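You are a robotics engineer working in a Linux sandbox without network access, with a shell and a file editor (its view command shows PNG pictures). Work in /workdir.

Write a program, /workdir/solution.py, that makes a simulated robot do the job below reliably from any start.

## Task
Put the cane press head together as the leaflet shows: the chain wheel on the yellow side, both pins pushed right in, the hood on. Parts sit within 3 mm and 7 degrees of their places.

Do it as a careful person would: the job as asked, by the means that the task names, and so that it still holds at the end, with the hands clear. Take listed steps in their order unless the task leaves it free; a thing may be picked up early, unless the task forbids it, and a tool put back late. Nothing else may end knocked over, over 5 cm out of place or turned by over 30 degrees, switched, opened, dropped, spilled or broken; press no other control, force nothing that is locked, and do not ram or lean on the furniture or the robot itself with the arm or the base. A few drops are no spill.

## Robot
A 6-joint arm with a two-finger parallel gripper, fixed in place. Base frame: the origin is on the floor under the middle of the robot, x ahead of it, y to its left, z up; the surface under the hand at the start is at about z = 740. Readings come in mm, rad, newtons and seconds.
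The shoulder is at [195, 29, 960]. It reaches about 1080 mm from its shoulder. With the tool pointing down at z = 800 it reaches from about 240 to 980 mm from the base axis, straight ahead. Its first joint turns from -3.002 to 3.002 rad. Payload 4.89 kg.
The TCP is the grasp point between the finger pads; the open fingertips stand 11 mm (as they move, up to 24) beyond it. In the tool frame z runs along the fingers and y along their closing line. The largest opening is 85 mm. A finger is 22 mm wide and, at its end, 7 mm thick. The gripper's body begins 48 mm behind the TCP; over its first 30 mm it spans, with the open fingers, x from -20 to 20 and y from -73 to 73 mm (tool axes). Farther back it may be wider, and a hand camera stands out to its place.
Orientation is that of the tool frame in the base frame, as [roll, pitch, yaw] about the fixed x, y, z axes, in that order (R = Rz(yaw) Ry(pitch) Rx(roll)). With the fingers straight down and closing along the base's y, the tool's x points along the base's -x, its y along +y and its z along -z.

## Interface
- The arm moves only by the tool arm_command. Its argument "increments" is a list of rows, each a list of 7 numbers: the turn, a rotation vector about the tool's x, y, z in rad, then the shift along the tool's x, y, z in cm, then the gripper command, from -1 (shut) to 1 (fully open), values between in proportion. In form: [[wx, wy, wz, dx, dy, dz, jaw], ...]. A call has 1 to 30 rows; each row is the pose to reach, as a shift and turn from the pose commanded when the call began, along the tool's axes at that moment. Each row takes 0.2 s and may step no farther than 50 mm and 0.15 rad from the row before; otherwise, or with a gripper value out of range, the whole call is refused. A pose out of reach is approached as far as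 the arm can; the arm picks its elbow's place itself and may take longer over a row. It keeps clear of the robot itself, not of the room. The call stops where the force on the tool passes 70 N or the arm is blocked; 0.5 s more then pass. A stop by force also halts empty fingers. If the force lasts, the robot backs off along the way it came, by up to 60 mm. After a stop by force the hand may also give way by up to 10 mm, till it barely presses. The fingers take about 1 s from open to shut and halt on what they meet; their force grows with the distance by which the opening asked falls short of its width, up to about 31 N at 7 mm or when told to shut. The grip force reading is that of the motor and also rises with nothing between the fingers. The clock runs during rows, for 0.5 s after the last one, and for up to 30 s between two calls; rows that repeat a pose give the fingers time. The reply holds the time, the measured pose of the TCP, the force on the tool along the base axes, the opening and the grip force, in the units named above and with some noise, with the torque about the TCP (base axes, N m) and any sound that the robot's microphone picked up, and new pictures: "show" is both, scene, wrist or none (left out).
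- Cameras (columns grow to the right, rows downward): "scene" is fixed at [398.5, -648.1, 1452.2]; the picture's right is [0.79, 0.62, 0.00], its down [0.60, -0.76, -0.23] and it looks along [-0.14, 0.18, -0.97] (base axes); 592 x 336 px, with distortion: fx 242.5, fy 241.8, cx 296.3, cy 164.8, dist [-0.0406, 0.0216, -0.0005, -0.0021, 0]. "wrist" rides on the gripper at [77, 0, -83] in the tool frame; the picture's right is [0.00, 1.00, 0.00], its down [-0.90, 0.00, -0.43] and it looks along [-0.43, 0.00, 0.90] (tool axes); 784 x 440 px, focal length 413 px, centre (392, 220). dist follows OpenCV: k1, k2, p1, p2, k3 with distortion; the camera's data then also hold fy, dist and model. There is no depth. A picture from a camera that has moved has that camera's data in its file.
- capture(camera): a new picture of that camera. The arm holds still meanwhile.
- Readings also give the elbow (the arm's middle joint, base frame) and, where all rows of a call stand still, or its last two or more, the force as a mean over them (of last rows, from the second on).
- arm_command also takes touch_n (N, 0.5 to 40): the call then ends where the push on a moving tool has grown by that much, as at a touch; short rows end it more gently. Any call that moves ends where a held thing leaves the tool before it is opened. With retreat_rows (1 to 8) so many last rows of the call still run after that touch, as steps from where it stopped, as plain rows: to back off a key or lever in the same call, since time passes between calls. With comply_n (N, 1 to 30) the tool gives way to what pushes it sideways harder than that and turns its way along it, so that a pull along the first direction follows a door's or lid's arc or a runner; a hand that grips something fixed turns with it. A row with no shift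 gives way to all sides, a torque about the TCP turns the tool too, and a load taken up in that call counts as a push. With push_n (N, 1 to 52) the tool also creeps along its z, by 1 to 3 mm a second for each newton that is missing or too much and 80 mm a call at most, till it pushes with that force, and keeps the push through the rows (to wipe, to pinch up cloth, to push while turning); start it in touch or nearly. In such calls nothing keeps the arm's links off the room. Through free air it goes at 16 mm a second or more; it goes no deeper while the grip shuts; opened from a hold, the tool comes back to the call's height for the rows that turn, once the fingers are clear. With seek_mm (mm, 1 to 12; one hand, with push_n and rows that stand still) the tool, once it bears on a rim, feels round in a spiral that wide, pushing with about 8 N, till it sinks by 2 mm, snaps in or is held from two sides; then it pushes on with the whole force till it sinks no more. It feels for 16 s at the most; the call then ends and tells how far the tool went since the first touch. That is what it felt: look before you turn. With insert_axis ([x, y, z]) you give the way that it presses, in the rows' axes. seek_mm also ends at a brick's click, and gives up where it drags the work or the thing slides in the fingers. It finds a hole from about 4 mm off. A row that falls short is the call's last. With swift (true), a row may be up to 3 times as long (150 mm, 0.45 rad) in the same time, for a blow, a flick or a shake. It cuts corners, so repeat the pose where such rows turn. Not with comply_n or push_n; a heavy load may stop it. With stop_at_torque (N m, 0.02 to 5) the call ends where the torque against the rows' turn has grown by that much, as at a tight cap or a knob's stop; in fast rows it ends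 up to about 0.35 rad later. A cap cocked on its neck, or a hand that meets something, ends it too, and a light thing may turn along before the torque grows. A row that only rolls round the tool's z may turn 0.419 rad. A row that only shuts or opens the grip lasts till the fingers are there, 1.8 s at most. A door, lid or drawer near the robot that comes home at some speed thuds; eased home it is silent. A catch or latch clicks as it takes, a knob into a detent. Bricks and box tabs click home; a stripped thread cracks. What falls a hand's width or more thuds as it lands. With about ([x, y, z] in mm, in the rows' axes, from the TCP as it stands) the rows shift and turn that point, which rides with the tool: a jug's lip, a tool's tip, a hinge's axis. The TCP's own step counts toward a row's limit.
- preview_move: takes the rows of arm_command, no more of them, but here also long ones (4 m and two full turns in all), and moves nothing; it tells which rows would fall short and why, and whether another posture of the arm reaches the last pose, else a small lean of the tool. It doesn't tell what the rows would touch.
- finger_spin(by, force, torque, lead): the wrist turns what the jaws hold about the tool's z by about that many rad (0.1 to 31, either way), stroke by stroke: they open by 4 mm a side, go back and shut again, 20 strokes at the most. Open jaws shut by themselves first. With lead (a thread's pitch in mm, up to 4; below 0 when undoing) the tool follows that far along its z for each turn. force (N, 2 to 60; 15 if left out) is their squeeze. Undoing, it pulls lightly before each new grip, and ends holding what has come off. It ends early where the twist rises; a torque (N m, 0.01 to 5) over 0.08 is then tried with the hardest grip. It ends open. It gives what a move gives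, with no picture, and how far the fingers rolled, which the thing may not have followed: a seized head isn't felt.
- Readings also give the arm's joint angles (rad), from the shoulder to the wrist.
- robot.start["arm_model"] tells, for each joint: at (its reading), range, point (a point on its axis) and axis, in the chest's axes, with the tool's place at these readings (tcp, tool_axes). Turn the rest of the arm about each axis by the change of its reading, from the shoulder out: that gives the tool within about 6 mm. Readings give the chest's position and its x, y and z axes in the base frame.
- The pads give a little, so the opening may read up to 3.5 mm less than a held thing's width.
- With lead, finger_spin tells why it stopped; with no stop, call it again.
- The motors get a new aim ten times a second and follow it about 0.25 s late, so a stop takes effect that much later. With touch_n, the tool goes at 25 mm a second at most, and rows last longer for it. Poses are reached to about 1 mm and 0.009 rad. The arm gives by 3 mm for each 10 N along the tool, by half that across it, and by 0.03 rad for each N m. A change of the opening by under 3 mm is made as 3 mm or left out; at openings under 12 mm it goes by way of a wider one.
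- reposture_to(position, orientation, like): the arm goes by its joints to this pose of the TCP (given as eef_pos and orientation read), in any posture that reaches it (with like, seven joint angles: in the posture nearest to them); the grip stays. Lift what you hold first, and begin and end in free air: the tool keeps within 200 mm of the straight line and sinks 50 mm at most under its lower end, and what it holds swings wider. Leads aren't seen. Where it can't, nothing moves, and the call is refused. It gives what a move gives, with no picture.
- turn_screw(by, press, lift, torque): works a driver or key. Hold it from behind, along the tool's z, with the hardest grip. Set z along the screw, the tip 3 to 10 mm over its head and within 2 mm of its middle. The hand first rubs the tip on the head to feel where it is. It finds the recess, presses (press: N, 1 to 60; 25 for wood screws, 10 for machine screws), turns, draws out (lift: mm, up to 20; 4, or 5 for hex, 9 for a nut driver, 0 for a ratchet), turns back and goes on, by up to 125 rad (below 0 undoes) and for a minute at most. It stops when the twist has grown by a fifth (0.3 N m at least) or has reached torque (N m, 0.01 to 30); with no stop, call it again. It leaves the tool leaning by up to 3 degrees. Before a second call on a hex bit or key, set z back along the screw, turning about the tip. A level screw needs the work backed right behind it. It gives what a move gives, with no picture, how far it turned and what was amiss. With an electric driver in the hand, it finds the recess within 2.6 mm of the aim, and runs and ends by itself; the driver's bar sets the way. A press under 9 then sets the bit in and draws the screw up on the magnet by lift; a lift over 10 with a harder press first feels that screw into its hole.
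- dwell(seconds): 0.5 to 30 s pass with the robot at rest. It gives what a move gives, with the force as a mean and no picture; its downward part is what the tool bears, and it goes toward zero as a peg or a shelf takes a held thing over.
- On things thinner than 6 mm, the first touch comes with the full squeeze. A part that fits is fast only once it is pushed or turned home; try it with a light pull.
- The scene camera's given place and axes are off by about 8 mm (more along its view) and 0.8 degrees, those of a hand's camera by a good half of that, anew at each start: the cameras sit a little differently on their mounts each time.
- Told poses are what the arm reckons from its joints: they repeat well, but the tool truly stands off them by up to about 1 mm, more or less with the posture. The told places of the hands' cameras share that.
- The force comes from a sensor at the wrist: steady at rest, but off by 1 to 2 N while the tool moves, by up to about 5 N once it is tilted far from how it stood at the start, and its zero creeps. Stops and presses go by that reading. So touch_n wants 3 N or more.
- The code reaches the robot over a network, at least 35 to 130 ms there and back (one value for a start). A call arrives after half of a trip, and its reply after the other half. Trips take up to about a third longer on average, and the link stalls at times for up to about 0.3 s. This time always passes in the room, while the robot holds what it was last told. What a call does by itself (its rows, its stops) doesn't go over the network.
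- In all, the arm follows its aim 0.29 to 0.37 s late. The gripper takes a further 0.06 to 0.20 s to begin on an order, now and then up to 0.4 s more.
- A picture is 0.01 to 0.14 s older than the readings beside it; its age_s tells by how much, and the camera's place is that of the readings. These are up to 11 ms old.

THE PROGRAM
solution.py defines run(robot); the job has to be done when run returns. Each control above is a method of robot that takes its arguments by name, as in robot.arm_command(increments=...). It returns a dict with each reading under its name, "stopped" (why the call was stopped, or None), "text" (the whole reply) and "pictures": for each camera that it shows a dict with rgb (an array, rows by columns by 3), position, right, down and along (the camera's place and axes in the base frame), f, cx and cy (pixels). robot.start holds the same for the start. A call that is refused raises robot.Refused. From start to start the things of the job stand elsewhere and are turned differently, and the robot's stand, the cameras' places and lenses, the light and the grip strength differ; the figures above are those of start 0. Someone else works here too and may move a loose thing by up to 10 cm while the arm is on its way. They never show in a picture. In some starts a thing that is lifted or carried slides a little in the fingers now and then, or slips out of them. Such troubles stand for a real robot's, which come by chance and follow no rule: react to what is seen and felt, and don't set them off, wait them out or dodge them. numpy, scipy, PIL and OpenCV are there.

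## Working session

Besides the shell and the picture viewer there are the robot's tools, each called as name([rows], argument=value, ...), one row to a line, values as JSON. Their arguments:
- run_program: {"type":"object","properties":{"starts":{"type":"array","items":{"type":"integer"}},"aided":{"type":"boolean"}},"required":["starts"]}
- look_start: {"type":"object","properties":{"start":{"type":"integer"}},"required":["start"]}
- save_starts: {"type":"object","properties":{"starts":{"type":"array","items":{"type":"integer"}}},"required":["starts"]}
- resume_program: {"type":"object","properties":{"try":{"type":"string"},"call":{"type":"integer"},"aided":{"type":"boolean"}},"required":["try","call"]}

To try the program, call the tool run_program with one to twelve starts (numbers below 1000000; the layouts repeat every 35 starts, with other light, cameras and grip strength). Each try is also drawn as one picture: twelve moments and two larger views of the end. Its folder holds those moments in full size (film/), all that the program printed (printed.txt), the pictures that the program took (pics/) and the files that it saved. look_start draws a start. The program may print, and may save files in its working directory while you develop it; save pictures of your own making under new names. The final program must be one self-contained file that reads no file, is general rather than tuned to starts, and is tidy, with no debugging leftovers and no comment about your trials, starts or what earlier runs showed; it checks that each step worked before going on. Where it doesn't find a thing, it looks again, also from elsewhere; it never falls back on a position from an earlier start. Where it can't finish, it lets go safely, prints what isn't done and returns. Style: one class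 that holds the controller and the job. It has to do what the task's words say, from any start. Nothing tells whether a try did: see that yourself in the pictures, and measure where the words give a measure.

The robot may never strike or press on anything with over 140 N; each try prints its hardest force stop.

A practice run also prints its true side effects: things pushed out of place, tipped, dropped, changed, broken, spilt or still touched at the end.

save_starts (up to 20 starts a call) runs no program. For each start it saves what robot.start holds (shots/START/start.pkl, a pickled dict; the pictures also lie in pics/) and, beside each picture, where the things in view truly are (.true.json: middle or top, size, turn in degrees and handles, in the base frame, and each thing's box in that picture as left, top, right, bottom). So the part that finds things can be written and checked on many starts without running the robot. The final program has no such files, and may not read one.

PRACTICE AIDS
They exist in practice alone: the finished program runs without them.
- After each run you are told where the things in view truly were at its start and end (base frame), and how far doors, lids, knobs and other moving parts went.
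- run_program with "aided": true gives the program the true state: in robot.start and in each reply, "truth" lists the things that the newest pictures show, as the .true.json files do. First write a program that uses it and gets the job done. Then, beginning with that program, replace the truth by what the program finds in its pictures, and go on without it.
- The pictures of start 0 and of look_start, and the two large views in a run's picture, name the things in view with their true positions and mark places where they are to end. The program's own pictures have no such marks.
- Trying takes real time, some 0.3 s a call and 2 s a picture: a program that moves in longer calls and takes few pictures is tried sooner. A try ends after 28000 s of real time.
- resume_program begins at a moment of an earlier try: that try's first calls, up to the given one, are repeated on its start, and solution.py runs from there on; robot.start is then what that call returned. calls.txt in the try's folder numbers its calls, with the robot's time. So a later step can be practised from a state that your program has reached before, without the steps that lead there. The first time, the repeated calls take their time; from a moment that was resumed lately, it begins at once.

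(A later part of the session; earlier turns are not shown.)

```bash
cd /workdir; export OMP_NUM_THREADS=1 OPENBLAS_NUM_THREADS=1; python dev/sum.py '015*' 2>&1 | head -120; wc -l src/*.py
```

```text
015_start22 true off [1.1 1.  0.3 0.8 0.7 1.1 1.1 1.  0.3 1.3 1.4 1.4]
   38 pan cp: hand [-2.0, 0.1, 2.5] tilt 1 err[1 -0 -2] tilt1 | 51 bronze: direct cost 2.6 lean 0/0 short 55 open 41  | 71 bronze: direct cost 3.8 lean 0/0 short 52 open 41  | 274 hood c: seat [0.8 1.0 -1.3 1.0 -0.5 0.2]
015_start17 true off [1.5 0.4 0.7 1.1 0.4 2.  2.3 0.4 1.3 1.5 1.1 0.1]
   38 pan cp: hand [-0.3, 1.2, 0.3] tilt 4 err[1 1 1] tilt2 | 51 bronze: direct cost 2.7 lean 0/0 short 55 open 41  | 71 bronze: direct cost 2.8 lean 0/0 short 55 open 41  | 160 plain : hand [-2.0, 0.3, 3.1] tilt 0 err[3 0 -2] tilt90 | 180 cap be: hand [-0.4, -0.2, 2.5] tilt 0 err[1 2 0] tilt1
015_start25 true off [1.1 1.1 0.5 0.7 1.1 0.5 0.5 0.6 0.5 1.2 0.9 0.9]
   30 pan cp: rest cost 2.2 lean 32/40[- | 65 bronze: direct cost 2.8 lean 0/0 short 55 open 41  | 85 bronze: direct cost 2.8 lean 0/0 short 55 open 41  | 287 hood c: seat [0.2 1.0 -1.2 0.5 -0.4 0.1]
015_start23 true off [1.1 0.8 1.5 1.6 0.8 1.5 1.1 0.8 0.6 1.3 1.2 1. ]
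   36 pan cp: grip on pan failed | 86 bronze: direct cost 3.2 lean 0/0 short 52 open 41  | 106 bronze: direct cost 3.2 lean 0/0 short 55 open 41 
015_start20 true off [1.1 1.1 1.2 0.9 0.3 1.2 0.5 0.7 1.2 0.9 0.9 1.4]
   30 pan cp: rest cost 3.9 lean 25/29[4 | 66 bronze: direct cost 2.8 lean 0/0 short 55 open 41  | 82 bronze: bronze bearing isn't where it was | 110 bronze: direct cost 3.4 lean 0/0 short 52 open 41  | 274 pin cp: id pin 0.60 merit 0.39 err[1 -2 -1] tilt90[-263 -113 28]
015_start24 true off [1.5 0.4 0.4 1.  0.6 0.4 1.1 1.2 1.7 1.6 1.1 2.2]
   51 bronze: direct cost 2.8 lean 0/0 short 55 open 41  | 71 bronze: direct cost 10.5 lean 30/30 short 59 open  | 71 bronze: rest cost 3.7 lean 35/35[4 | 86 bronze: direct cost 2.8 lean 0/0 short 55 open 41  | 188 cap be: rest cost 1.5 lean 6/7[400 | 203 cap be: direct cost 5.4 lean 55/35 short 4 open 41 | 203 cap be: rest cost 2.5 lean 55/35[4 | 320 hood c: seat [-1.1 1.1 -1.0 0.9 0.0 -0.2]
015_start21 true off [0.4 0.5 0.8 1.2 1.3 0.8 0.5 0.5 0.9 1.  1.  1. ]
   53 bronze: direct cost 2.7 lean 0/0 short 55 open 41  | 73 bronze: direct cost 4.1 lean 27/0 short 52 open 41 | 166 plain : RETRY | 166 plain : hand [0.1, -0.7, 4.4] tilt 0 err[-1 1 2] tilt91 | 185 cap be: cap bearing slipped | 213 cap be: rest cost 1.3 lean 34/55[- | 227 cap be: direct cost 5.1 lean 55/35 short 4 open 41 | 227 cap be: rest cost 2.1 lean 55/35[- | 343 hood c: seat [0.4 1.2 -1.4 1.0 -0.3 0.2]
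015_start18 true off [1.1 1.4 0.7 1.3 0.8 0.7 1.1 0.5 0.8 1.4 1.1 2. ]
   51 bronze: rest cost 1.7 lean 0/29[-4 | 66 bronze: direct cost 2.7 lean 0/0 short 55 open 41  | 84 bronze: bronze bearing isn't where it was | 112 bronze: id bronze 0.43 merit 0.30 err[2 -1 11] tilt0[-390 188 21] | 114 bronze: direct cost 6.5 lean 15/15 short 54 open 4 | 114 bronze: rest cost 1.6 lean 7/7[-50 | 121 bronze: bronze bearing slipped | 149 bronze: direct cost 2.7 lean 0/0 short 55 open 41  | 215 nylon : grip on nylon bearing failed | 314 cap be: hand [-1.9, -0.1, 2.6] tilt 0 err[-0 2 -1] tilt0 | 388 hood c: seat [0.4 -1.5 -0.3 -1.3 0.1 0.0]
015_start16 true off [0.4 0.3 1.1 1.1 0.3 0.9 1.1 1.3 1.1 1.  0.8 1.4]
   26 : id leaflet 0.69 merit 0.38 err[9 6 1] tilt0[-67 292 1] | 33 pan cp: pan has been moved | 70 pan cp: hand [-4.3, 0.2, 6.0] tilt -2 err[5 0 -5] tilt1 | 79 pan cp: seat [4.4 -0.7 0.3 -0.1 -0.1 -0.3] | 79 pan cp: reseat | 95 bronze: direct cost 2.7 lean 0/0 short 55 open 41  | 115 bronze: direct cost 2.8 lean 0/0 short 55 open 41  | 122 bronze: bronze bearing slipped | 150 bronze: direct cost 2.8 lean 0/0 short 55 open 41  | 157 bronze: bronze bearing slipped | 181 bronze: id leaflet 0.70 merit 0.38 err[0 2 1] tilt0[-76 288 1] | 181 bronze: id leaflet 0.70 merit 0.37 err[-0 2 1] tilt0[-77 288 1] | 185 bronze: rest cost 3.2 lean 44/45[- | 199 bronze: direct cost 2.9 lean 0/0 short 55 open 41  | 208 bronze: hand [0.0, -0.8, 3.3] tilt -2 err[1 0 -0] tilt3 | 326 cap be: cap bearing slipped | 355 cap be: rest cost 2.7 lean 29/60[- | 444 hood c: hand [0.4, -1.0, 0.3] tilt 6 err[1 1 -1] tilt1 | 452 hood c: seat [1.4 1.0 -1.5 0.9 0.3 -0.0] | 452 hood c: reseat | 464 hood c: seat [-1.1 -0.4 -1.3 0.6 -0.2 0.3]
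Traceback (most recent call last):
  File "/workdir/dev/sum.py", line 25, in <module>
    A=finals(pickle.load(open(f[:-9]+'events.pkl','rb'))['events']); d=np.linalg.norm(A,axis=1)
  File "/workdir/dev/final.py", line 6, in finals
    Fe=[T for e in E if e['where']=='track_frame' for n,T,*_ in e['things'] if n=='frame'][0]; F=pose(np.array(fr['centre'])-83*Z,Fe[:3,:3]); out=[]
       ~~~~~~~~~~~~~~~~~~~~~~~~~~~~~~~~~~~~~~~~~~~~~~~~~~~~~~~~~~~~~~~~~~~~~~~~~~~~~~~~~~~^^^
IndexError: list index out of range
  208 src/a_geometry.py
  202 src/b_models.py
   84 src/c_pictures.py
  240 src/d_arm.py
  236 src/e_vision.py
  129 src/f_plan.py
  136 src/g_stock.py
  257 src/h_job.py
 1492 total
```

```bash
cd /workdir; cat src/g_stock.py; head -c 5000 runs/015_start19/trace.txt
```

```text
    # ---------------------------------------------------------------------------------- taking stock

    def look_at(self, target, range_, slant=0.0, roll=0.0, thing=None):
        """A list with one view of the target; an empty one if the camera can't be brought there."""
        if not self.held and self.hand_room(self.aim, 85) > 8:
            self.opening = 85.0
        T = self.viewpoint(target, range_, slant, roll, thing)
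        if T is None:
            return []
        self.travel(T)
        return [self.look()]

    def frame_guesses(self):
        """Where to look for the frame: where it was, wherever the first pictures show green, then all round."""
        places = [self.frame.pose[:3, 3]] if self.frame else []
        for picture in () if self.frame else self.robot.start["pictures"].values():
            view = self.make_view(picture)
            green = view.masks["green"]
            places += self.candidates(self.kinds["frame"], [view], [(green, np.ones_like(green))], 500 * X, 800, 2)
        places += [apply(turn(Z, bearing), (780, 0, 0)) for bearing in (-60, -25, 10, 45, 80, -95)]
        return [np.r_[place[:2], self.table_z] for place in places if 400 < np.linalg.norm(place[:2]) < 1150]

    def balance_colours(self, views):
        """Takes the table's tint in these views as the colour reference."""
        log = np.log(np.vstack([np.zeros(3)] + [view.smooth[::4, ::4].reshape(-1, 3) for view in views]) + 4)
        u, v = log[:, 0] - log[:, 1], log[:, 2] - log[:, 1]
        table = (v - u > 0.2) & (v > -0.05) & (log[:, 1] > 4.2)
        if table.mean() > 0.05:
            self.table_tint = np.median(u[table]), np.median(v[table])
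        for view in views:
            view.masks = colour_masks(view.rgb, self.table_tint)

    def set_frame(self, T):
        """Notes where the frame stands, with the parts that sit in it."""
        if self.frame is None:
            self.frame = Record(kind=self.kinds["frame"], pose=T, step=None)
            self.things.append(self.frame)
        self.frame.pose = T
        for thing in self.things:
            if thing.step:
                thing.pose = T @ thing.seat

    def calibrate(self, views, reaches):
        """Fits the frame, the table's height and the camera's mount together. Returns whether the fit holds."""
        before = self.mount_error
        found = self.fit(self.frame.kind, self.frame.pose, views, reaches, (30, 30, 10, 0.01, 0.01, 10), self.frame, calibrate=True)
        if found.support < 0.8 * WELL_SEEN:
            self.mount_error = before
            return False
        self.set_frame(found.pose)
        self.table_z = found.pose[2, 3]
        return True

    def sight_frame(self, views, place, radius):
        known, self.things = self.things, []
        found = self.locate(self.kinds["frame"], views, place, radius)
        self.things = known
        if found:
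            self.set_frame(found[0].pose)
        return bool(found)

    def circle_frame(self):
        return [view for how in FRAME_VIEWS for view in self.look_at(self.frame.pose[:3, 3] + 80 * Z, *how)]

    def find_frame(self):
        """Finds the frame and measures it from several sides. Returns the views."""
        if self.frame:
            views = self.circle_frame()
            if self.calibrate(views, (6, 4, 3, 2, 2, 1.5, 1.5)):
                return views
        for guess in self.frame_guesses():
            views = self.look_at(guess, 440, -10)
            self.balance_colours(views)
            if self.sight_frame(views, guess, 280):
                views = self.circle_frame()
                self.balance_colours(views)
                if self.sight_frame(views, self.frame.pose[:3, 3], 100) and self.calibrate(views, (12, 8, 6, 4, 3, 2, 2, 1.5, 1.5)):
                    return views
        raise RuntimeError("the frame can't be found")

    def find_leaflet(self, views, places):
        """The leaflet stands behind the frame and faces the same way."""
        kind, F = self.kinds["leaflet"], self.frame.pose
        sheets, yaws = self.sheets(kind, views), np.degrees(np.arctan2(F[1, 0], F[0, 0])) + np.arange(-45, 46, 15)
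        fits = [self.identify(kind, sheets, place, yaws=yaws) for place in places + list(apply(F, [(-80, 270, 0), (80, 270, 0)]))]
        return sorted(filter(None, fits), key=lambda found: -found.merit)[:1]

    def note(self, thing, T):
        """Notes where a loose part lies; a round one that is held up off the ground lies on a stand."""
        if thing.kind.spins:
            across = unit(np.cross(Z, T[:3, 0]))
            T = tool_pose(T[:3, 3], across, np.cross(T[:3, 0], across))
            stands = [other for other in self.things if other.kind is thing.kind.stand and gap(other.pose, T)[0] < 30]
            for stand in stands:
                self.forget(stand)
            if T[2, 3] - self.stood(thing.kind, T[:3, 3], pose(axes=T[:3, :3]))[2, 3] > 4:
                self.things.append(Record(kind=thing.kind.stand, pose=T, step=None))
        thing.pose = T

    def wanted(self, name):
        return sum(step.name == name and not step.done for step in self.steps)

    def survey(self):
        """Finds the frame, the parts that aren't in it yet, and what stands round them."""
        views = self.find_frame()
        dx, dy, roll = SURVEY_SHIFTS[self.surveys % len(SURVEY_SHIFTS)]
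        self.surveys += 1
        for x, y in SURVEY_PLACES:
            views += self.look_at(apply(self.frame.pose, (x + dx, y + dy, 0)), 400, -10, roll)
        if not self.calibrate(views, (3, 2, 2, 1.5, 1.5)):
            raise RuntimeError("the frame has been moved")
        leaflets = [thing.pose[:3, 3] for thing in self.things if thing.kind.name == "leaflet"]
        self.things = [thing for thing in self.things if thing is self.frame or thing.step or thing.kind.name == "stand"]
        self.table_edge = None
        self.find_table(views)
        self.things += self.find_leaflet(views, leaflets)
        for name, kind in self.kinds.items():
            wanted = 2 if name == "board" else self.wanted(name)
            for found in self.locate(kind, views, self.frame.pose[:3, 3], 600, wanted) if wanted else ():
                self.note(found, found.pose)
                self.things.append(found)

    def inspect(self, thing):
        """Measures a loose part from close by."""
        kind, place, views, found = thing.kind, thing.pose[:3, 3], [], None
        for slant, roll in ((0, 55), (0, -55), (25, 0), (-20, 0), (15, 130), (15, -130)):
            views += self.look_at(place, 170 + 0.6 * kind.size, slant, roll, thing)
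            if len(views) > 1:
                found = self.identify(kind, self.sheets(kind, views, thing), place, thing)
                if (found and found.merit > CONVINCING) or len(views) == 4:
                    break
        if not found or found.merit < DOUBTFUL:
            self.forget(thing)
            raise RuntimeError(f"the {kind.name} isn't where it was")
        self.note(thing, self.shake(found, views, (2, 2, 2, 0, 0, 0), None, thing, found.pose[:3, :3]).pose)
0 0s  back_off 
0 0s  survey cpu 1
0 0s   find_frame 
2 3s    locate frame 0.34 
10 18s    locate frame 0.22 [-1 -1 0] up[-0.00 0.00 1.00]
10 18s    calibrate 
10 18s     fit frame sup 0.34 len 12531 err[-5 6 2] tilt0 moved [1.4 -1.4 0.7 -0.0 0.0 0.4]
12 25s    locate frame 0.33 [1 1 -0] up[0.00 0.00 1.00]
20 40s    locate frame 0.22 [-1 -0 0] up[-0.00 0.00 1.00]
20 40s    calibrate 
20 40s     fit frame sup 0.31 len 13187 err[-9 10 2] tilt0 moved [-2.3 2.1 0.9 -0.0 -0.0 0.2]
22 47s    locate frame 
24 50s    locate frame 0.35 [1 2 0] up[-0.00 0.00 1.00]
32 64s    locate frame 0.22 [-1 -2 -0] up[-0.00 0.00 1.00]
32 64s    calibrate 
32 64s     fit frame sup 0.32 len 13138 err[-10 10 2] tilt0 moved [-3.2 2.5 0.9 0.0 -0.0 0.4]
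34 71s    locate frame 0.21 [2 -0 -1] up[-0.00 0.00 1.00]
42 86s    locate frame 0.21 [-2 1 1] up[-0.00 0.00 1.00]
42 86s    calibrate 
42 86s     fit frame sup 0.31 len 13333 err[-8 9 3] tilt0 moved [-1.0 1.5 1.6 -0.0 0.0 0.3]
44 94s    locate frame 
46 98s    locate frame 
49 110s    locate frame 
49 110s    RAISE the frame can't be found
49 110s  back_off 
49 110s  survey cpu 21
49 110s   find_frame 
57 126s    calibrate 
57 126s     fit frame sup 0.35 len 13001 err[-6 7 1] tilt0 moved [1.0 -1.3 0.1 -0.0 0.0 0.3]
59 130s    locate frame 0.34 [0 1 -0] up[0.00 0.00 1.00]
67 144s    locate frame 0.22 [-0 -1 0] up[-0.00 0.00 1.00]
67 144s    calibrate 
67 144s     fit frame sup 0.35 len 13383 err[-7 9 3] tilt0 moved [-0.1 0.9 2.2 -0.0 0.0 0.2]
69 153s    locate frame 
71 157s    locate frame 0.38 [1 2 0] up[-0.00 0.00 1.00]
79 170s    locate frame 0.21 [-1 -2 -0] up[-0.00 0.00 1.00]
79 170s    calibrate 
79 170s     fit frame sup 0.35 len 13346 err[-7 7 3] tilt0 moved [-0.5 -0.2 1.4 0.0 -0.0 0.4]
81 177s    locate frame 0.23 [1 -1 -1] up[-0.00 0.00 1.00]
89 192s    locate frame 0.21 [-2 1 1] up[-0.00 0.00 1.00]
89 192s    calibrate 
89 192s     fit frame sup 0.31 len 13229 err[-10 10 2] tilt0 moved [-2.9 1.5 0.7 0.0 0.0 0.4]
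91 200s    locate frame 
93 204s    locate frame 
96 216s    locate frame 
96 216s    RAISE the frame can't be found
96 216s  back_off 
96 216s  survey cpu 38
96 216s   find_frame 
104 233s    calibrate 
104 233s     fit frame sup 0.35 len 13163 err[-6 7 1] tilt0 moved [0.7 -1.3 0.1 -0.0 -0.0 0.6]
106 236s    locate frame 0.34 [0 1 -0] up[0.00 0.00 1.00]
114 250s    locate frame 0.22 [-0 -1 0] up[-0.00 0.00 1.00]
114 250s    calibrate 
114 250s     fit frame sup 0.34 len 12675 err[-6 8 2] tilt0 moved [0.6 -0.2 0.8 -0.0 0.0 0.4]
116 258s    locate frame 
118 262s    locate frame 0.38 [1 2 0] up[-0.00 0.00 1.00]
126 276s    locate frame 0.22 [-1 -2 -0] up[-0.00 0.00 1.00]
126 276s    calibrate 
126 276s     fit frame sup 0.34 len 12923 err[-7 7 3] tilt0 moved [0.0 -0.2 1.3 -0.0 0.0 0.2]
128 282s    locate frame 0.22 [2 -0 -1] up[-0.00 0.00 1.00]
136 297s    locate frame 0.22 [-2 1 1] up[-0.00 0.00 1.00]
136 297s    calibrate 
136 297s     fit frame sup 0.30 len 13280 err[-7 9 3] tilt0 moved [-0.1 1.1 1.5 -0.0 0.0 0.1]
138 306s    locate frame 
140 310s    locate frame 
143 322s    locate frame 
143 322s    RAISE the frame can't be found
143 322s  back_off 
143 322s  survey cpu 55
143 322s   find_frame 
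151 339s    calibrate 
151 339s     fit frame sup 0.35 len 12955 err[-6 7 2] tilt0 moved [1.0 -1.4 0.1 -0.0 0.0 0.3]
153 342s    locate frame 0.34 [0 1 -1] up[0.00 0.00 1.00]
161 356s    locate frame 0.23 [-0 -2 0] up[-0.00 0.00 1.00]
161 356s    calibrate 
161 356s     fit frame sup 0.32 len 13007 err[-7 9 3] tilt0 moved [-0.4 1.4 1.7 0.0 0.0 0.3]
163 364s    locate frame 
165 367s    locate frame 0.36 [1 2 1] up[-0.00 0.00 1.00]
173 381s    locate frame 0.22 [-1 -1 -1] up[-0.00 0.00 1.00]
173 381s    calibrate 
173 381s     fit frame sup 0.32 len 13171 err[-7 10 2] tilt0 moved [-0.6 1.4 1.0 -0.0 0.0 0.3]
175 388s    locate frame 0.22 [1 -1 -1] up[-0.00 0.00 1.00]
183 403s    locate frame 0.22 [-1 1 1] up[-0.00 0.00 1.00]
183 403s    calibrate 
183 403s     fit frame sup 0.35 len 13425 err[-7 9 3] tilt0 moved [0.1 1.0 1.8 0.0 -0.0 0.4]
185 412s    locate frame 
187 415s    locate frame 
190 428s    locate frame 
190 428s    RAISE the frame can't be found
190 428s  back_off 
190 428s  survey cpu 71
190 428s   find_frame 
198 444s    calibrate 
198 444s     fit frame sup 0.35 len 13052 err[-5 7 2] tilt0 moved [1.4 -0.9 0.5 -0.0 0.0 0.4]
200 448s    locate frame 0.35 [0 1 -0] up[0.00 0.00 1.00]
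208 462s    locate frame 0.22 [-0 -1 0] up[-0.00 0.00 1.00]
208 462s    calibrate 
208 462s     fit frame sup 0.36 len 13384 err[-7 9 3] tilt0 moved [-0.4 1.2 1.7 -0.0 0.0 0.5]
210 470s    locate frame 
212 473s    locate frame 0.35 [1 2 0] up[-0.00 0.00 1.00]
220 487s    locate frame 0.21 [-1 -2 -0] up[-0.00 0.00 1.00]
220 487s    calibrate 
220 487s     fit frame sup 0.31 len 13172 err[-10 10 2] tilt0 moved [-2.8 2.3 0.7 -0.0 -0.0 0.6]
222 494s    locate frame 0.22 [1 -1 -1] up[-0.00 0.00 1.00]
230 509s    locate frame 0.22 [-2 1 2] up[-0.00 0.00 1.00]
230 509s    calibrate 
230 5
```

```bash
cd /workdir; cat src/e_vision.py; cat dev/off.py; cat tmp/n6.py
```

```text
    # ---------------------------------------------------------------------------------------- seeing

    def make_view(self, picture):
        rgb = np.asarray(picture["rgb"], np.float32)
        view = Record(told=told_camera(picture), f=picture["f"], centre=np.array([picture["cx"], picture["cy"]]) - 0.5)
        if np.any(picture.get("dist", 0)):
            lens = np.array([[view.f, 0, view.centre[0]], [0, picture.get("fy", view.f), view.centre[1]], [0, 0, 1]])
            square = np.array([[view.f, 0, view.centre[0]], [0, view.f, view.centre[1]], [0, 0, 1]])
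            rgb = cv2.undistort(rgb, lens, np.array(picture["dist"], float), None, square)
        view.rgb, view.smooth = rgb, cv2.GaussianBlur(rgb, (0, 0), 0.7)
        view.masks, view.fingers = colour_masks(rgb, self.table_tint), round(self.width())
        return view

    def look(self):
        return self.make_view(self.robot.capture(camera="wrist")["pictures"]["wrist"])

    def camera(self, view):
        return view.told @ self.mount_error

    def project(self, view, points):
        return pixels(view, apply(inv(self.camera(view)), points))

    def evidence(self, view, colour, ignore=None):
        """Where the colour shows and no known thing accounts for it, and which pixels can tell at all."""
        image, to_camera = view.masks[colour].copy(), inv(self.camera(view))
        blank = draw(view, hand(view.fingers).pieces, inv(self.mount @ self.mount_error), 7)
        for thing in self.others(ignore):
            covered = draw(view, thing.kind.body.pieces, to_camera @ thing.pose, 1)
            if thing is self.frame and colour in ("pale", "dark", "red", "bronze"):
                alike = [piece for paint, piece in thing.kind.patches if paint == "yellow"] if colour == "bronze" else [LETTERING]
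                covered &= (image < 0.25) | draw(view, alike, to_camera @ thing.pose, 2)
            blank |= covered
        if self.table_edge is not None and colour != "paper":
            heights = (0, 25) if colour in ("bronze", "red") else (0,)  # the floor isn't of these colours
            top = np.vstack([np.insert(self.table_edge, 2, self.table_z + z, axis=1) for z in heights])
            image[~draw(view, [top], to_camera)] = 0
        image[blank] = 0
        return image, (~blank).astype(np.float32)

    def others(self, ignore=None):
        """The known things that can stand in the way of a look."""
        return [t for t in self.things if t.kind.name != "board" and t is not ignore]

    def mosaic(self, views, images, centre, radius, height):
        """A level grid, 4 mm a cell, and the share of the views that show the colour at each cell."""
        ticks = np.arange(-radius, radius + 1, 4.0)
        cells = np.dstack([*np.meshgrid(ticks + centre[0], ticks + centre[1]), np.full((len(ticks),) * 2, height)])
        total, weight = 0, 0.3
        for view, (image, known) in zip(views, images):
            uv = self.project(view, cells)
            total, weight = total + sample(np.maximum(image, 0), uv), weight + sample(known, uv)
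        return cells, total / weight

    def on_table(self, place, margin=-4):
        return self.table_edge is None or cv2.pointPolygonTest(self.table_edge, (place[0], place[1]), True) > margin

    def ground(self, place):
        """The height of what lies under a place: the frame's base, a board or the table."""
        low = np.r_[place[:2], self.table_z + BOARD_TOP / 2][None]
        return self.table_z + max((thing.kind.deck for thing in self.things
                                   if thing.kind.deck and distance(thing.kind.body, apply(inv(thing.pose), low))[0] < 0), default=0)

    def stood(self, kind, place, attitude):
        """The pose of a thing with this attitude that stands on the ground at a place."""
        return moved(attitude, (*place[:2], self.ground(place) - apply(attitude, kind.body.corners)[:, 2].min()))

    def candidates(self, kind, views, images, centre, radius, count):
        """Places where a blob of the kind's main colour and size stands out from its surroundings."""
        piece = np.vstack([piece for colour, piece in kind.patches if colour == kind.patches[0][0]])
        width = np.sqrt(np.prod(np.ptp(piece, axis=0)[:2])) / 4
        height = self.table_z + (22 if kind.size < FIXTURE_SIZE else BOARD_TOP)
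        cells, mean = self.mosaic(views, images, centre, radius + 3 * width, height)
        blob = cv2.GaussianBlur(mean, (0, 0), 0.3 * width)
        score = blob - 0.6 * cv2.GaussianBlur(mean, (0, 0), 0.9 * width)
        peaks = (score == cv2.dilate(score, np.ones((int(width) | 1,) * 2, np.uint8))) & (score > 0.08)
        places = cells[peaks][np.argsort(-score[peaks])]
        return [p for p in places if self.on_table(p) and np.linalg.norm((p - centre)[:2]) < radius * 1.42][:count]

    @staticmethod
    def coverage(patches, T, sheets, layer=0):
        """The evidence for the patches' colours inside their silhouettes; with layer 1, the most there could be."""
        return sum(sum_inside(images[colour][layer], outline(view, apply(to_camera @ T, piece)))
                   for view, to_camera, images in sheets for colour, piece in patches)

    def colour_match(self, kind, T, sheets):
        """How well the least convincing of the kind's colours shows where it should, from -1 to 1."""
        groups = [[patch for patch in kind.patches if patch[0] == colour] for colour in sheets[0][2]]
        return min(self.coverage(group, T, sheets) / (self.coverage(group, T, sheets, 1) + 50) for group in groups)

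    def polish(self, kind, T, sheets, steps=(0.25, 0.12, 0.05)):
        """Shifts and turns a pose until its silhouettes gather the most colour."""
        best = self.coverage(kind.patches, T, sheets)
        moves = np.diag([1, 1, 0, 0, 0, 3 / kind.size])[[0, 1, 5]]
        for size in np.array(steps) * kind.size ** 0.75:
            for _ in range(6):
                before = best
                for move in np.vstack([moves, -moves]):
                    score = self.coverage(kind.patches, nudged(T, move * size), sheets)
                    if score > best:
                        best, T = score, nudged(T, move * size)
                if best == before:
                    break
        return T

    def edge_rows(self, kind, T, view, reach, blockers):
        """Measures the model's edges in a view: offsets, weights, lengths, and slopes for the pose and the mount."""
        body, camera = kind.body, self.camera(view)
        M = inv(camera) @ T
        index = visible_edges(body, inv(M)[:3, 3])
        points = apply(M, body.point[index])
        uv = pixels(view, points)
        shown = (points[:, 2] > 20) & ((uv > reach + 2) & (uv < np.array(view.rgb.shape[1::-1]) - reach - 3)).all(1)
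        gripper = hand(view.fingers), camera @ inv(self.mount @ self.mount_error), 2.0
        for other, S, grow in [gripper] + blockers:
            if shown.any():
                shown[shown] = ~hides(other, apply(inv(S) @ camera, points[shown]), apply(inv(S), camera[:3, 3]), grow)
        if not shown.any():
            return np.zeros((0, 15))
        index, points, uv = index[shown], points[shown], uv[shown]
        tangent = pixels(view, points + body.step[index] @ M[:3, :3].T) - uv
        normal = unit(tangent)[:, ::-1] * (1, -1)
        offset, clear = find_edges(view, uv, normal, reach)
        slope = np.c_[normal, -(normal * points[:, :2]).sum(1) / points[:, 2]] * view.f / points[:, 2:]
        push = slope @ camera[:3, :3].T
        return np.c_[offset, clear, np.linalg.norm(tangent, axis=1), push, np.cross(body.point[index] @ T[:3, :3].T, push),
                     -slope, -np.cross(points, slope)]

    def blockers(self, T, size, views, ignore):
        """The known things that may hide something at this pose."""
        near = []
        eyes = [self.camera(view)[:3, 3] for view in views]
        for thing in self.others(ignore):
            middle, *local = apply(inv(thing.pose), [T[:3, 3], *eyes])
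            if any(hides(thing.kind.body, middle[None], eye, size * 0.6)[0] for eye in local):
                near.append((thing.kind.body, thing.pose, -0.3))
        return near

    def fit(self, kind, T, views, reaches, leeway=None, ignore=None, axes=np.eye(3), calibrate=False):
        """Fits a model's edges to the views. The leeway (mm and degrees, along axes) holds it near where it began."""
        leeway = leeway or ((30, 30, 0.3, 0.01, 0.01, 10) if kind.size > FIXTURE_SIZE else (6, 6, 4, 15, 15, 15))
        stiffness = np.zeros((12, 12))
        both = np.kron(np.eye(2), axes)
        stiffness[:6, :6] = both @ np.diag((np.array(leeway) * DEGREES) ** -2.0) @ both.T
        stiffness[6:, 6:] = np.diag((np.array([5, 5, 5, 1, 1, 1]) * DEGREES * (1 if calibrate else 1e-6)) ** -2.0)
        start, blockers = T, self.blockers(T, kind.size, views, ignore)
        for reach in reaches:
            rows = np.vstack([np.zeros((0, 15))] + [self.edge_rows(kind, T, view, reach, blockers) for view in views])
            offset, clear, length, J = rows[:, 0], rows[:, 1], rows[:, 2], rows[:, 3:]
            strain = np.r_[T[:3, 3] - start[:3, 3], untwist(T @ inv(start))[3:], untwist(self.mount_error) * calibrate]
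            step = np.zeros(12)
            for scale in (0.8, 0.5, 0.35, 0.3):
                weight = clear * np.minimum(length / 5, 1) / (1 + ((offset - J @ step) / (scale * reach)) ** 2) ** 2
                step = np.linalg.solve(J.T @ (J * weight[:, None]) + stiffness, J.T @ (weight * offset) - stiffness @ strain)
            T = nudged(T, step[:6])
            if calibrate:
                self.mount_error = self.mount_error @ twist(step[6:])
        tolerance = np.maximum(0.7, 0.3 * np.linalg.norm(J[:, :3], axis=1))
        matched = length @ (clear * np.exp(-((offset - J @ step) / tolerance) ** 2))
        return Record(kind=kind, pose=T, step=None, support=matched / max(length.sum(), 1), length=length.sum(),
                      score=matched - 0.2 * length.sum())

    def shake(self, best, views, jumps, leeway, ignore, axes):
        """Tries jumps (mm and degrees, along axes) off a fit, which may have locked on to a neighbouring edge."""
        jumps = [np.kron(np.eye(2), axes) @ (jump * DEGREES) for jump in np.diag(jumps) if jump.any()]
        for _ in range(4):
            tries = [self.fit(best.kind, nudged(best.pose, sign * jump), views, (5, 3, 2, 1.5), leeway, ignore, axes)
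                     for jump in jumps for sign in (1, -1)]
            top = max(tries, key=lambda found: found.support)
            if top.support < best.support + 0.025:
                break
            best = top
        return best

    def sheets(self, kind, views, ignore=None):
        colours = {colour for colour, _ in kind.patches}
        return [(view, inv(self.camera(view)), {c: self.evidence(view, c, ignore) for c in colours}) for view in views]

    def identify(self, kind, sheets, place, ignore=None, tries=50, yaws=range(0, 360, 15)):
        """The pose that best explains what shows near a place as a thing of this kind."""
        around = place + box(-1, 1, -1, 1, 0, 0) * kind.size / 4
        shown = [sample(images[kind.patches[0][0]][1], self.project(view, around)[None]).sum() for view, _, images in sheets]
        sheets = [sheets[k] for k in np.argsort(shown)[::-1][:8 if kind.size > FIXTURE_SIZE else 4] if shown[k] > 0]
        if not sheets:
            return None

        def ranked(poses):
            return sorted(poses, key=lambda T: -self.coverage(kind.patches, T, sheets))

        views, blocky = [sheet[0] for sheet in sheets], len(kind.rests) > 1
        tilts = kind.tilts if blocky else kind.tilts[:1]
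        attitudes = distinct([turn(Z, yaw) @ tilt @ rest for rest in kind.rests for tilt in tilts for yaw in yaws], kind, 999, 2)
        starts = ranked(moved(self.stood(kind, place, A), offset) for A in attitudes for offset in kind.offsets)
        first = self.polish(kind, starts[0], sheets)
        if self.colour_match(kind, first, sheets) < -0.25 and blocky:
            return None
        starts = ranked(moved(T, (first - starts[0])[:3, 3] * (1, 1, 0)) for T in starts)
        if blocky:
            starts = [self.polish(kind, T, sheets, (0.1,)) for T in starts[:tries]]
        else:
            starts = ranked(self.polish(kind, T, sheets) for T in starts[:3] + distinct(starts, kind, 4, 25)[1:])
            starts = starts + [starts[0] @ tilt for tilt in kind.tilts[1:]]
        starts += [ignore.pose] if ignore else []
        scale = max(1.0, min(view.f / np.linalg.norm(self.camera(view)[:3, 3] - place) for view in views))
        reaches = np.array([14, 10, 6, 4] if kind.size > FIXTURE_SIZE else [5.5, 4, 2.5]) * scale
        fits = [self.fit(kind, T, views[:9 if kind.size > FIXTURE_SIZE else 3], reaches.round(), ignore=ignore) for T in starts]
        starts = distinct([found.pose for found in sorted(fits, key=lambda found: -found.score)], kind, 5, 6)
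        starts += [starts[0] @ turn(X, 180)] * (len(kind.rests) > 1)
        fits = [self.fit(kind, T, views, (4, 3, 2, 2, 1.5), ignore=ignore) for T in starts]
        for found in fits:
            found.match = self.colour_match(kind, found.pose, sheets)
            found.merit = found.score / (max(other.length for other in fits) + 3 * kind.size * scale) + 0.3 * found.match
        return max(fits, key=lambda found: found.merit)

    def locate(self, kind, views, centre, radius, wanted=1, ignore=None, tries=30):
        """Up to so many things of this kind near a place, the most convincing first."""
        sheets, fits = self.sheets(kind, views, ignore), []
        for place in self.candidates(kind, views, [s[2][kind.patches[0][0]] for s in sheets], centre, radius, wanted + 3):
            found = self.identify(kind, sheets, place, ignore, tries)
            if found and found.merit > FAINT and not self.overlaps(found, self.others(ignore)):
                if not self.overlaps(found, [other for other in fits if other.merit > found.merit]):
                    fits = [other for other in fits if not self.overlaps(found, [other])] + [found]
            if sum(found.merit > CONVINCING for found in fits) >= wanted:
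                break
        return sorted(fits, key=lambda found: -found.merit)[:wanted]

    @staticmethod
    def overlaps(thing, others):
        core = apply(thing.pose, thing.kind.skin * 0.6)
        return any(distance(other.kind.body, apply(inv(other.pose), core)).min() < 0 for other in others
                   if other.kind.name != "stand" and (thing.kind.name != "board" or other.kind.name == "board"))

    def find_table(self, views):
        cells, share = self.mosaic(views, [self.evidence(v, "table") for v in views], self.frame.pose[:3, 3], 720, self.table_z)
        inside = cv2.morphologyEx((share > 0.6).astype(np.uint8), cv2.MORPH_OPEN, np.ones((5, 5), np.uint8))
        self.table_edge = cv2.convexHull(cells[inside > 0][:, :2].astype(np.float32))[:, 0]
# offline helpers
import pickle,sys,time,os
import numpy as np,cv2
src=''.join(open('/workdir/src/'+f).read() for f in sorted(os.listdir('/workdir/src')) if f.endswith('.py'))
open(f'/workdir/tmp/b{os.getpid()}','w').write(src); os.replace(f'/workdir/tmp/b{os.getpid()}','/workdir/tmp/built.py')
sys.path.insert(0,'/workdir/tmp')
from built import *
import built
NAMES={'cane press frame':'frame','juice pan':'pan','locking pin':'pin','roller hood':'hood','cane press head leaflet':'leaflet','cane bearing board':'board','cane roller board':'board'}
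def truths(lists):
    out={}
    for L in lists:
        for t in L:
            n=NAMES.get(t['name'],t['name'])
            if not any(np.linalg.norm(np.subtract(t['centre'],o['centre']))<3 for o in out.get(n,[])): out.setdefault(n,[]).append(t)
    return out
def overlay(c,view,things=None,k=1):
    im=cv2.resize(np.clip(view.rgb[...,::-1],0,255).astype(np.uint8),None,fx=k,fy=k,interpolation=cv2.INTER_CUBIC)
    for t in (things or c.things):
        M=inv(c.camera(view))@t.pose; b=t.kind.body; i=visible_edges(b,inv(M)[:3,3])
        A=apply(M,b.point[i]-b.step[i]*.3);B=apply(M,b.point[i]+b.step[i]*.3); ok=A[:,2]>20
        for a,b_ in zip(pixels(view,A[ok]),pixels(view,B[ok])):
            if abs(a).max()<3000: cv2.line(im,tuple((((a+.5)*k-.5)*16).astype(int).tolist()),tuple((((b_+.5)*k-.5)*16).astype(int).tolist()),(255,0,255),1,cv2.LINE_AA,4)
    return im
def crop(c,view,t,size=200,things=None,half=None,plain=False):
    uv=c.project(view,apply(t.pose,t.kind.body.corners)); m=(uv.min(0)+uv.max(0))/2; h=half or np.ptp(uv,axis=0).max()*.65
    k=size/2/h
    v=Record(**vars(view)); A=np.array([[k,0,size/2-k*m[0]],[0,k,size/2-k*m[1]]])
    v.rgb=255*(np.clip(cv2.warpAffine(view.rgb,A,(size,size),flags=cv2.INTER_CUBIC),0,255)/255)**.75; v.f=view.f*k; v.centre=view.centre*k+A[:,2]
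    if plain: return v.rgb[...,::-1].astype(np.uint8).copy()
    return overlay(c,v,things or [t])
def grid(ims,cols,path):
    ims=list(ims)
    while len(ims)%cols: ims.append(ims[0]*0)
    cv2.imwrite(path,np.vstack([np.hstack(ims[i:i+cols]) for i in range(0,len(ims),cols)]))
def label(im,s):
    cv2.putText(im,str(s),(3,14),0,.45,(0,0,0),3); cv2.putText(im,str(s),(3,14),0,.45,(0,255,255),1); return im
def load(s,run='010'):
    d=pickle.load(open(f'/workdir/runs/{run}_start{s}/log.pkl','rb'))
    c=CanePress(Record(start=d['start'])); TR=truths([e['truth'] for e in d['log']])
    l=np.log(cv2.GaussianBlur(d['log'][3]['pic']['rgb'].astype(np.float32),(0,0),1)+4)
    u=l[...,0]-l[...,1]; v=l[...,2]-l[...,1]; m=(v-u>0.2)&(v>-0.05)&(l[...,1]>4.2); c.table_tint=(np.median(u[m]),np.median(v[m]))
    V=[c.make_view(e['pic']) for e in d['log']]
    K=c.kinds['frame']; tr=TR['frame'][0]
    f=c.locate(K,V[1:4],np.array(tr["centre"]),100)[0]
    f=c.fit(K,f.pose,V[1:4],(12,8,6,4,3,2,2,1.5,1.5),(30,30,10,.01,.01,10),calibrate=True)
    f=c.fit(K,f.pose,V[1:],(3,2,2,1.5,1.5),(30,30,10,.01,.01,10),calibrate=True)
    c.frame=f; c.things=[f]; c.table_z=f.pose[2,3]
    return c,V,TR
def err(f,TR):
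    L=TR.get(f.kind.name)
    if not L: return 'no truth'
    P=apply(f.pose,f.kind.body.corners); m=apply(f.pose,(f.kind.body.low+f.kind.body.high)/2)
    t=min(L,key=lambda t:np.linalg.norm(m-t['centre']))
    up=np.abs(f.pose[2,:3]).argmax()
    return '%s up=%s%s %.0f° (true tilt %s)'%(np.round(m-t['centre']).astype(int),'+-'[int(f.pose[2,up]<0)],'xyz'[up],np.degrees(np.arccos(min(1,abs(f.pose[2,up])))),t['tilt'])
def loadref(s):
    c,V,TR=load(s); c.things=[Record(kind=c.kinds[n],pose=T@shift(-34.5*(n=='pin')),true=t) for n,T,t in pickle.load(open(f'/workdir/tmp/ref{s}.pkl','rb'))]; c.frame=c.things[0]
    return c,V,TR
def seen(c,v,t,m=25):
    uv=c.project(v,t.pose[:3,3]); return ((uv>m)&(uv<np.array([784,440])-m)).all() and not (uv[1]>270 and abs(uv[0]-392)>110)
def referr(f,ref):
    L=[t for t in ref if t.kind.name==f.kind.name]
    if not L: return 999,999,None
    t=min(L,key=lambda t:gap(t.pose,f.pose)[0])
    if f.kind.name in('pin','drive roller','plain roller'):
        d=f.pose[:3,0]@t.pose[:3,0]; a=np.degrees(np.arccos(min(1,abs(d) if f.kind.name[:2]=='pl' else d)))
    else: a=min(gap(t.pose@S,f.pose)[1] for S in f.kind.symmetry)
    return gap(t.pose,f.pose)[0],a,t
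import sys; sys.path.insert(0,'/workdir/dev')
from ev import *
ims=[]
for s,call in ((5,81),(5,69),(10,55),(3,69)):
    c,E=events(f'012_start{s}'); e=at(E,call,'frame')
    V=restore(c,e); F=[x for x in E if x['tag']=='fit' and x['kind']=='frame'][1]['pose']; c.things=[]
    K=c.kinds['frame']; sh=c.sheets(K,V)
    P=c.candidates(K,V,[s_[2]['green'] for s_ in sh],F[:3,3],280 if len(V)==1 else 100,4)
    print(s,call,[np.round(apply(inv(F),p)[:2]) for p in P])
    f=c.identify(K,sh,P[0]) if P else None
    if f: print(f.merit,f.match,f.support,np.round(untwist(inv(F)@f.pose)/DEGREES))
    ims.append(cv2.resize(overlay(c,V[0],[f or Record(kind=K,pose=F)]),None,fx=.5,fy=.5)); ims.append(cv2.resize(np.dstack([(sh[0][2]['green'][0]*127+128).astype(np.uint8)]*3),None,fx=.5,fy=.5))
grid(ims,4,'tmp/o.png')
```

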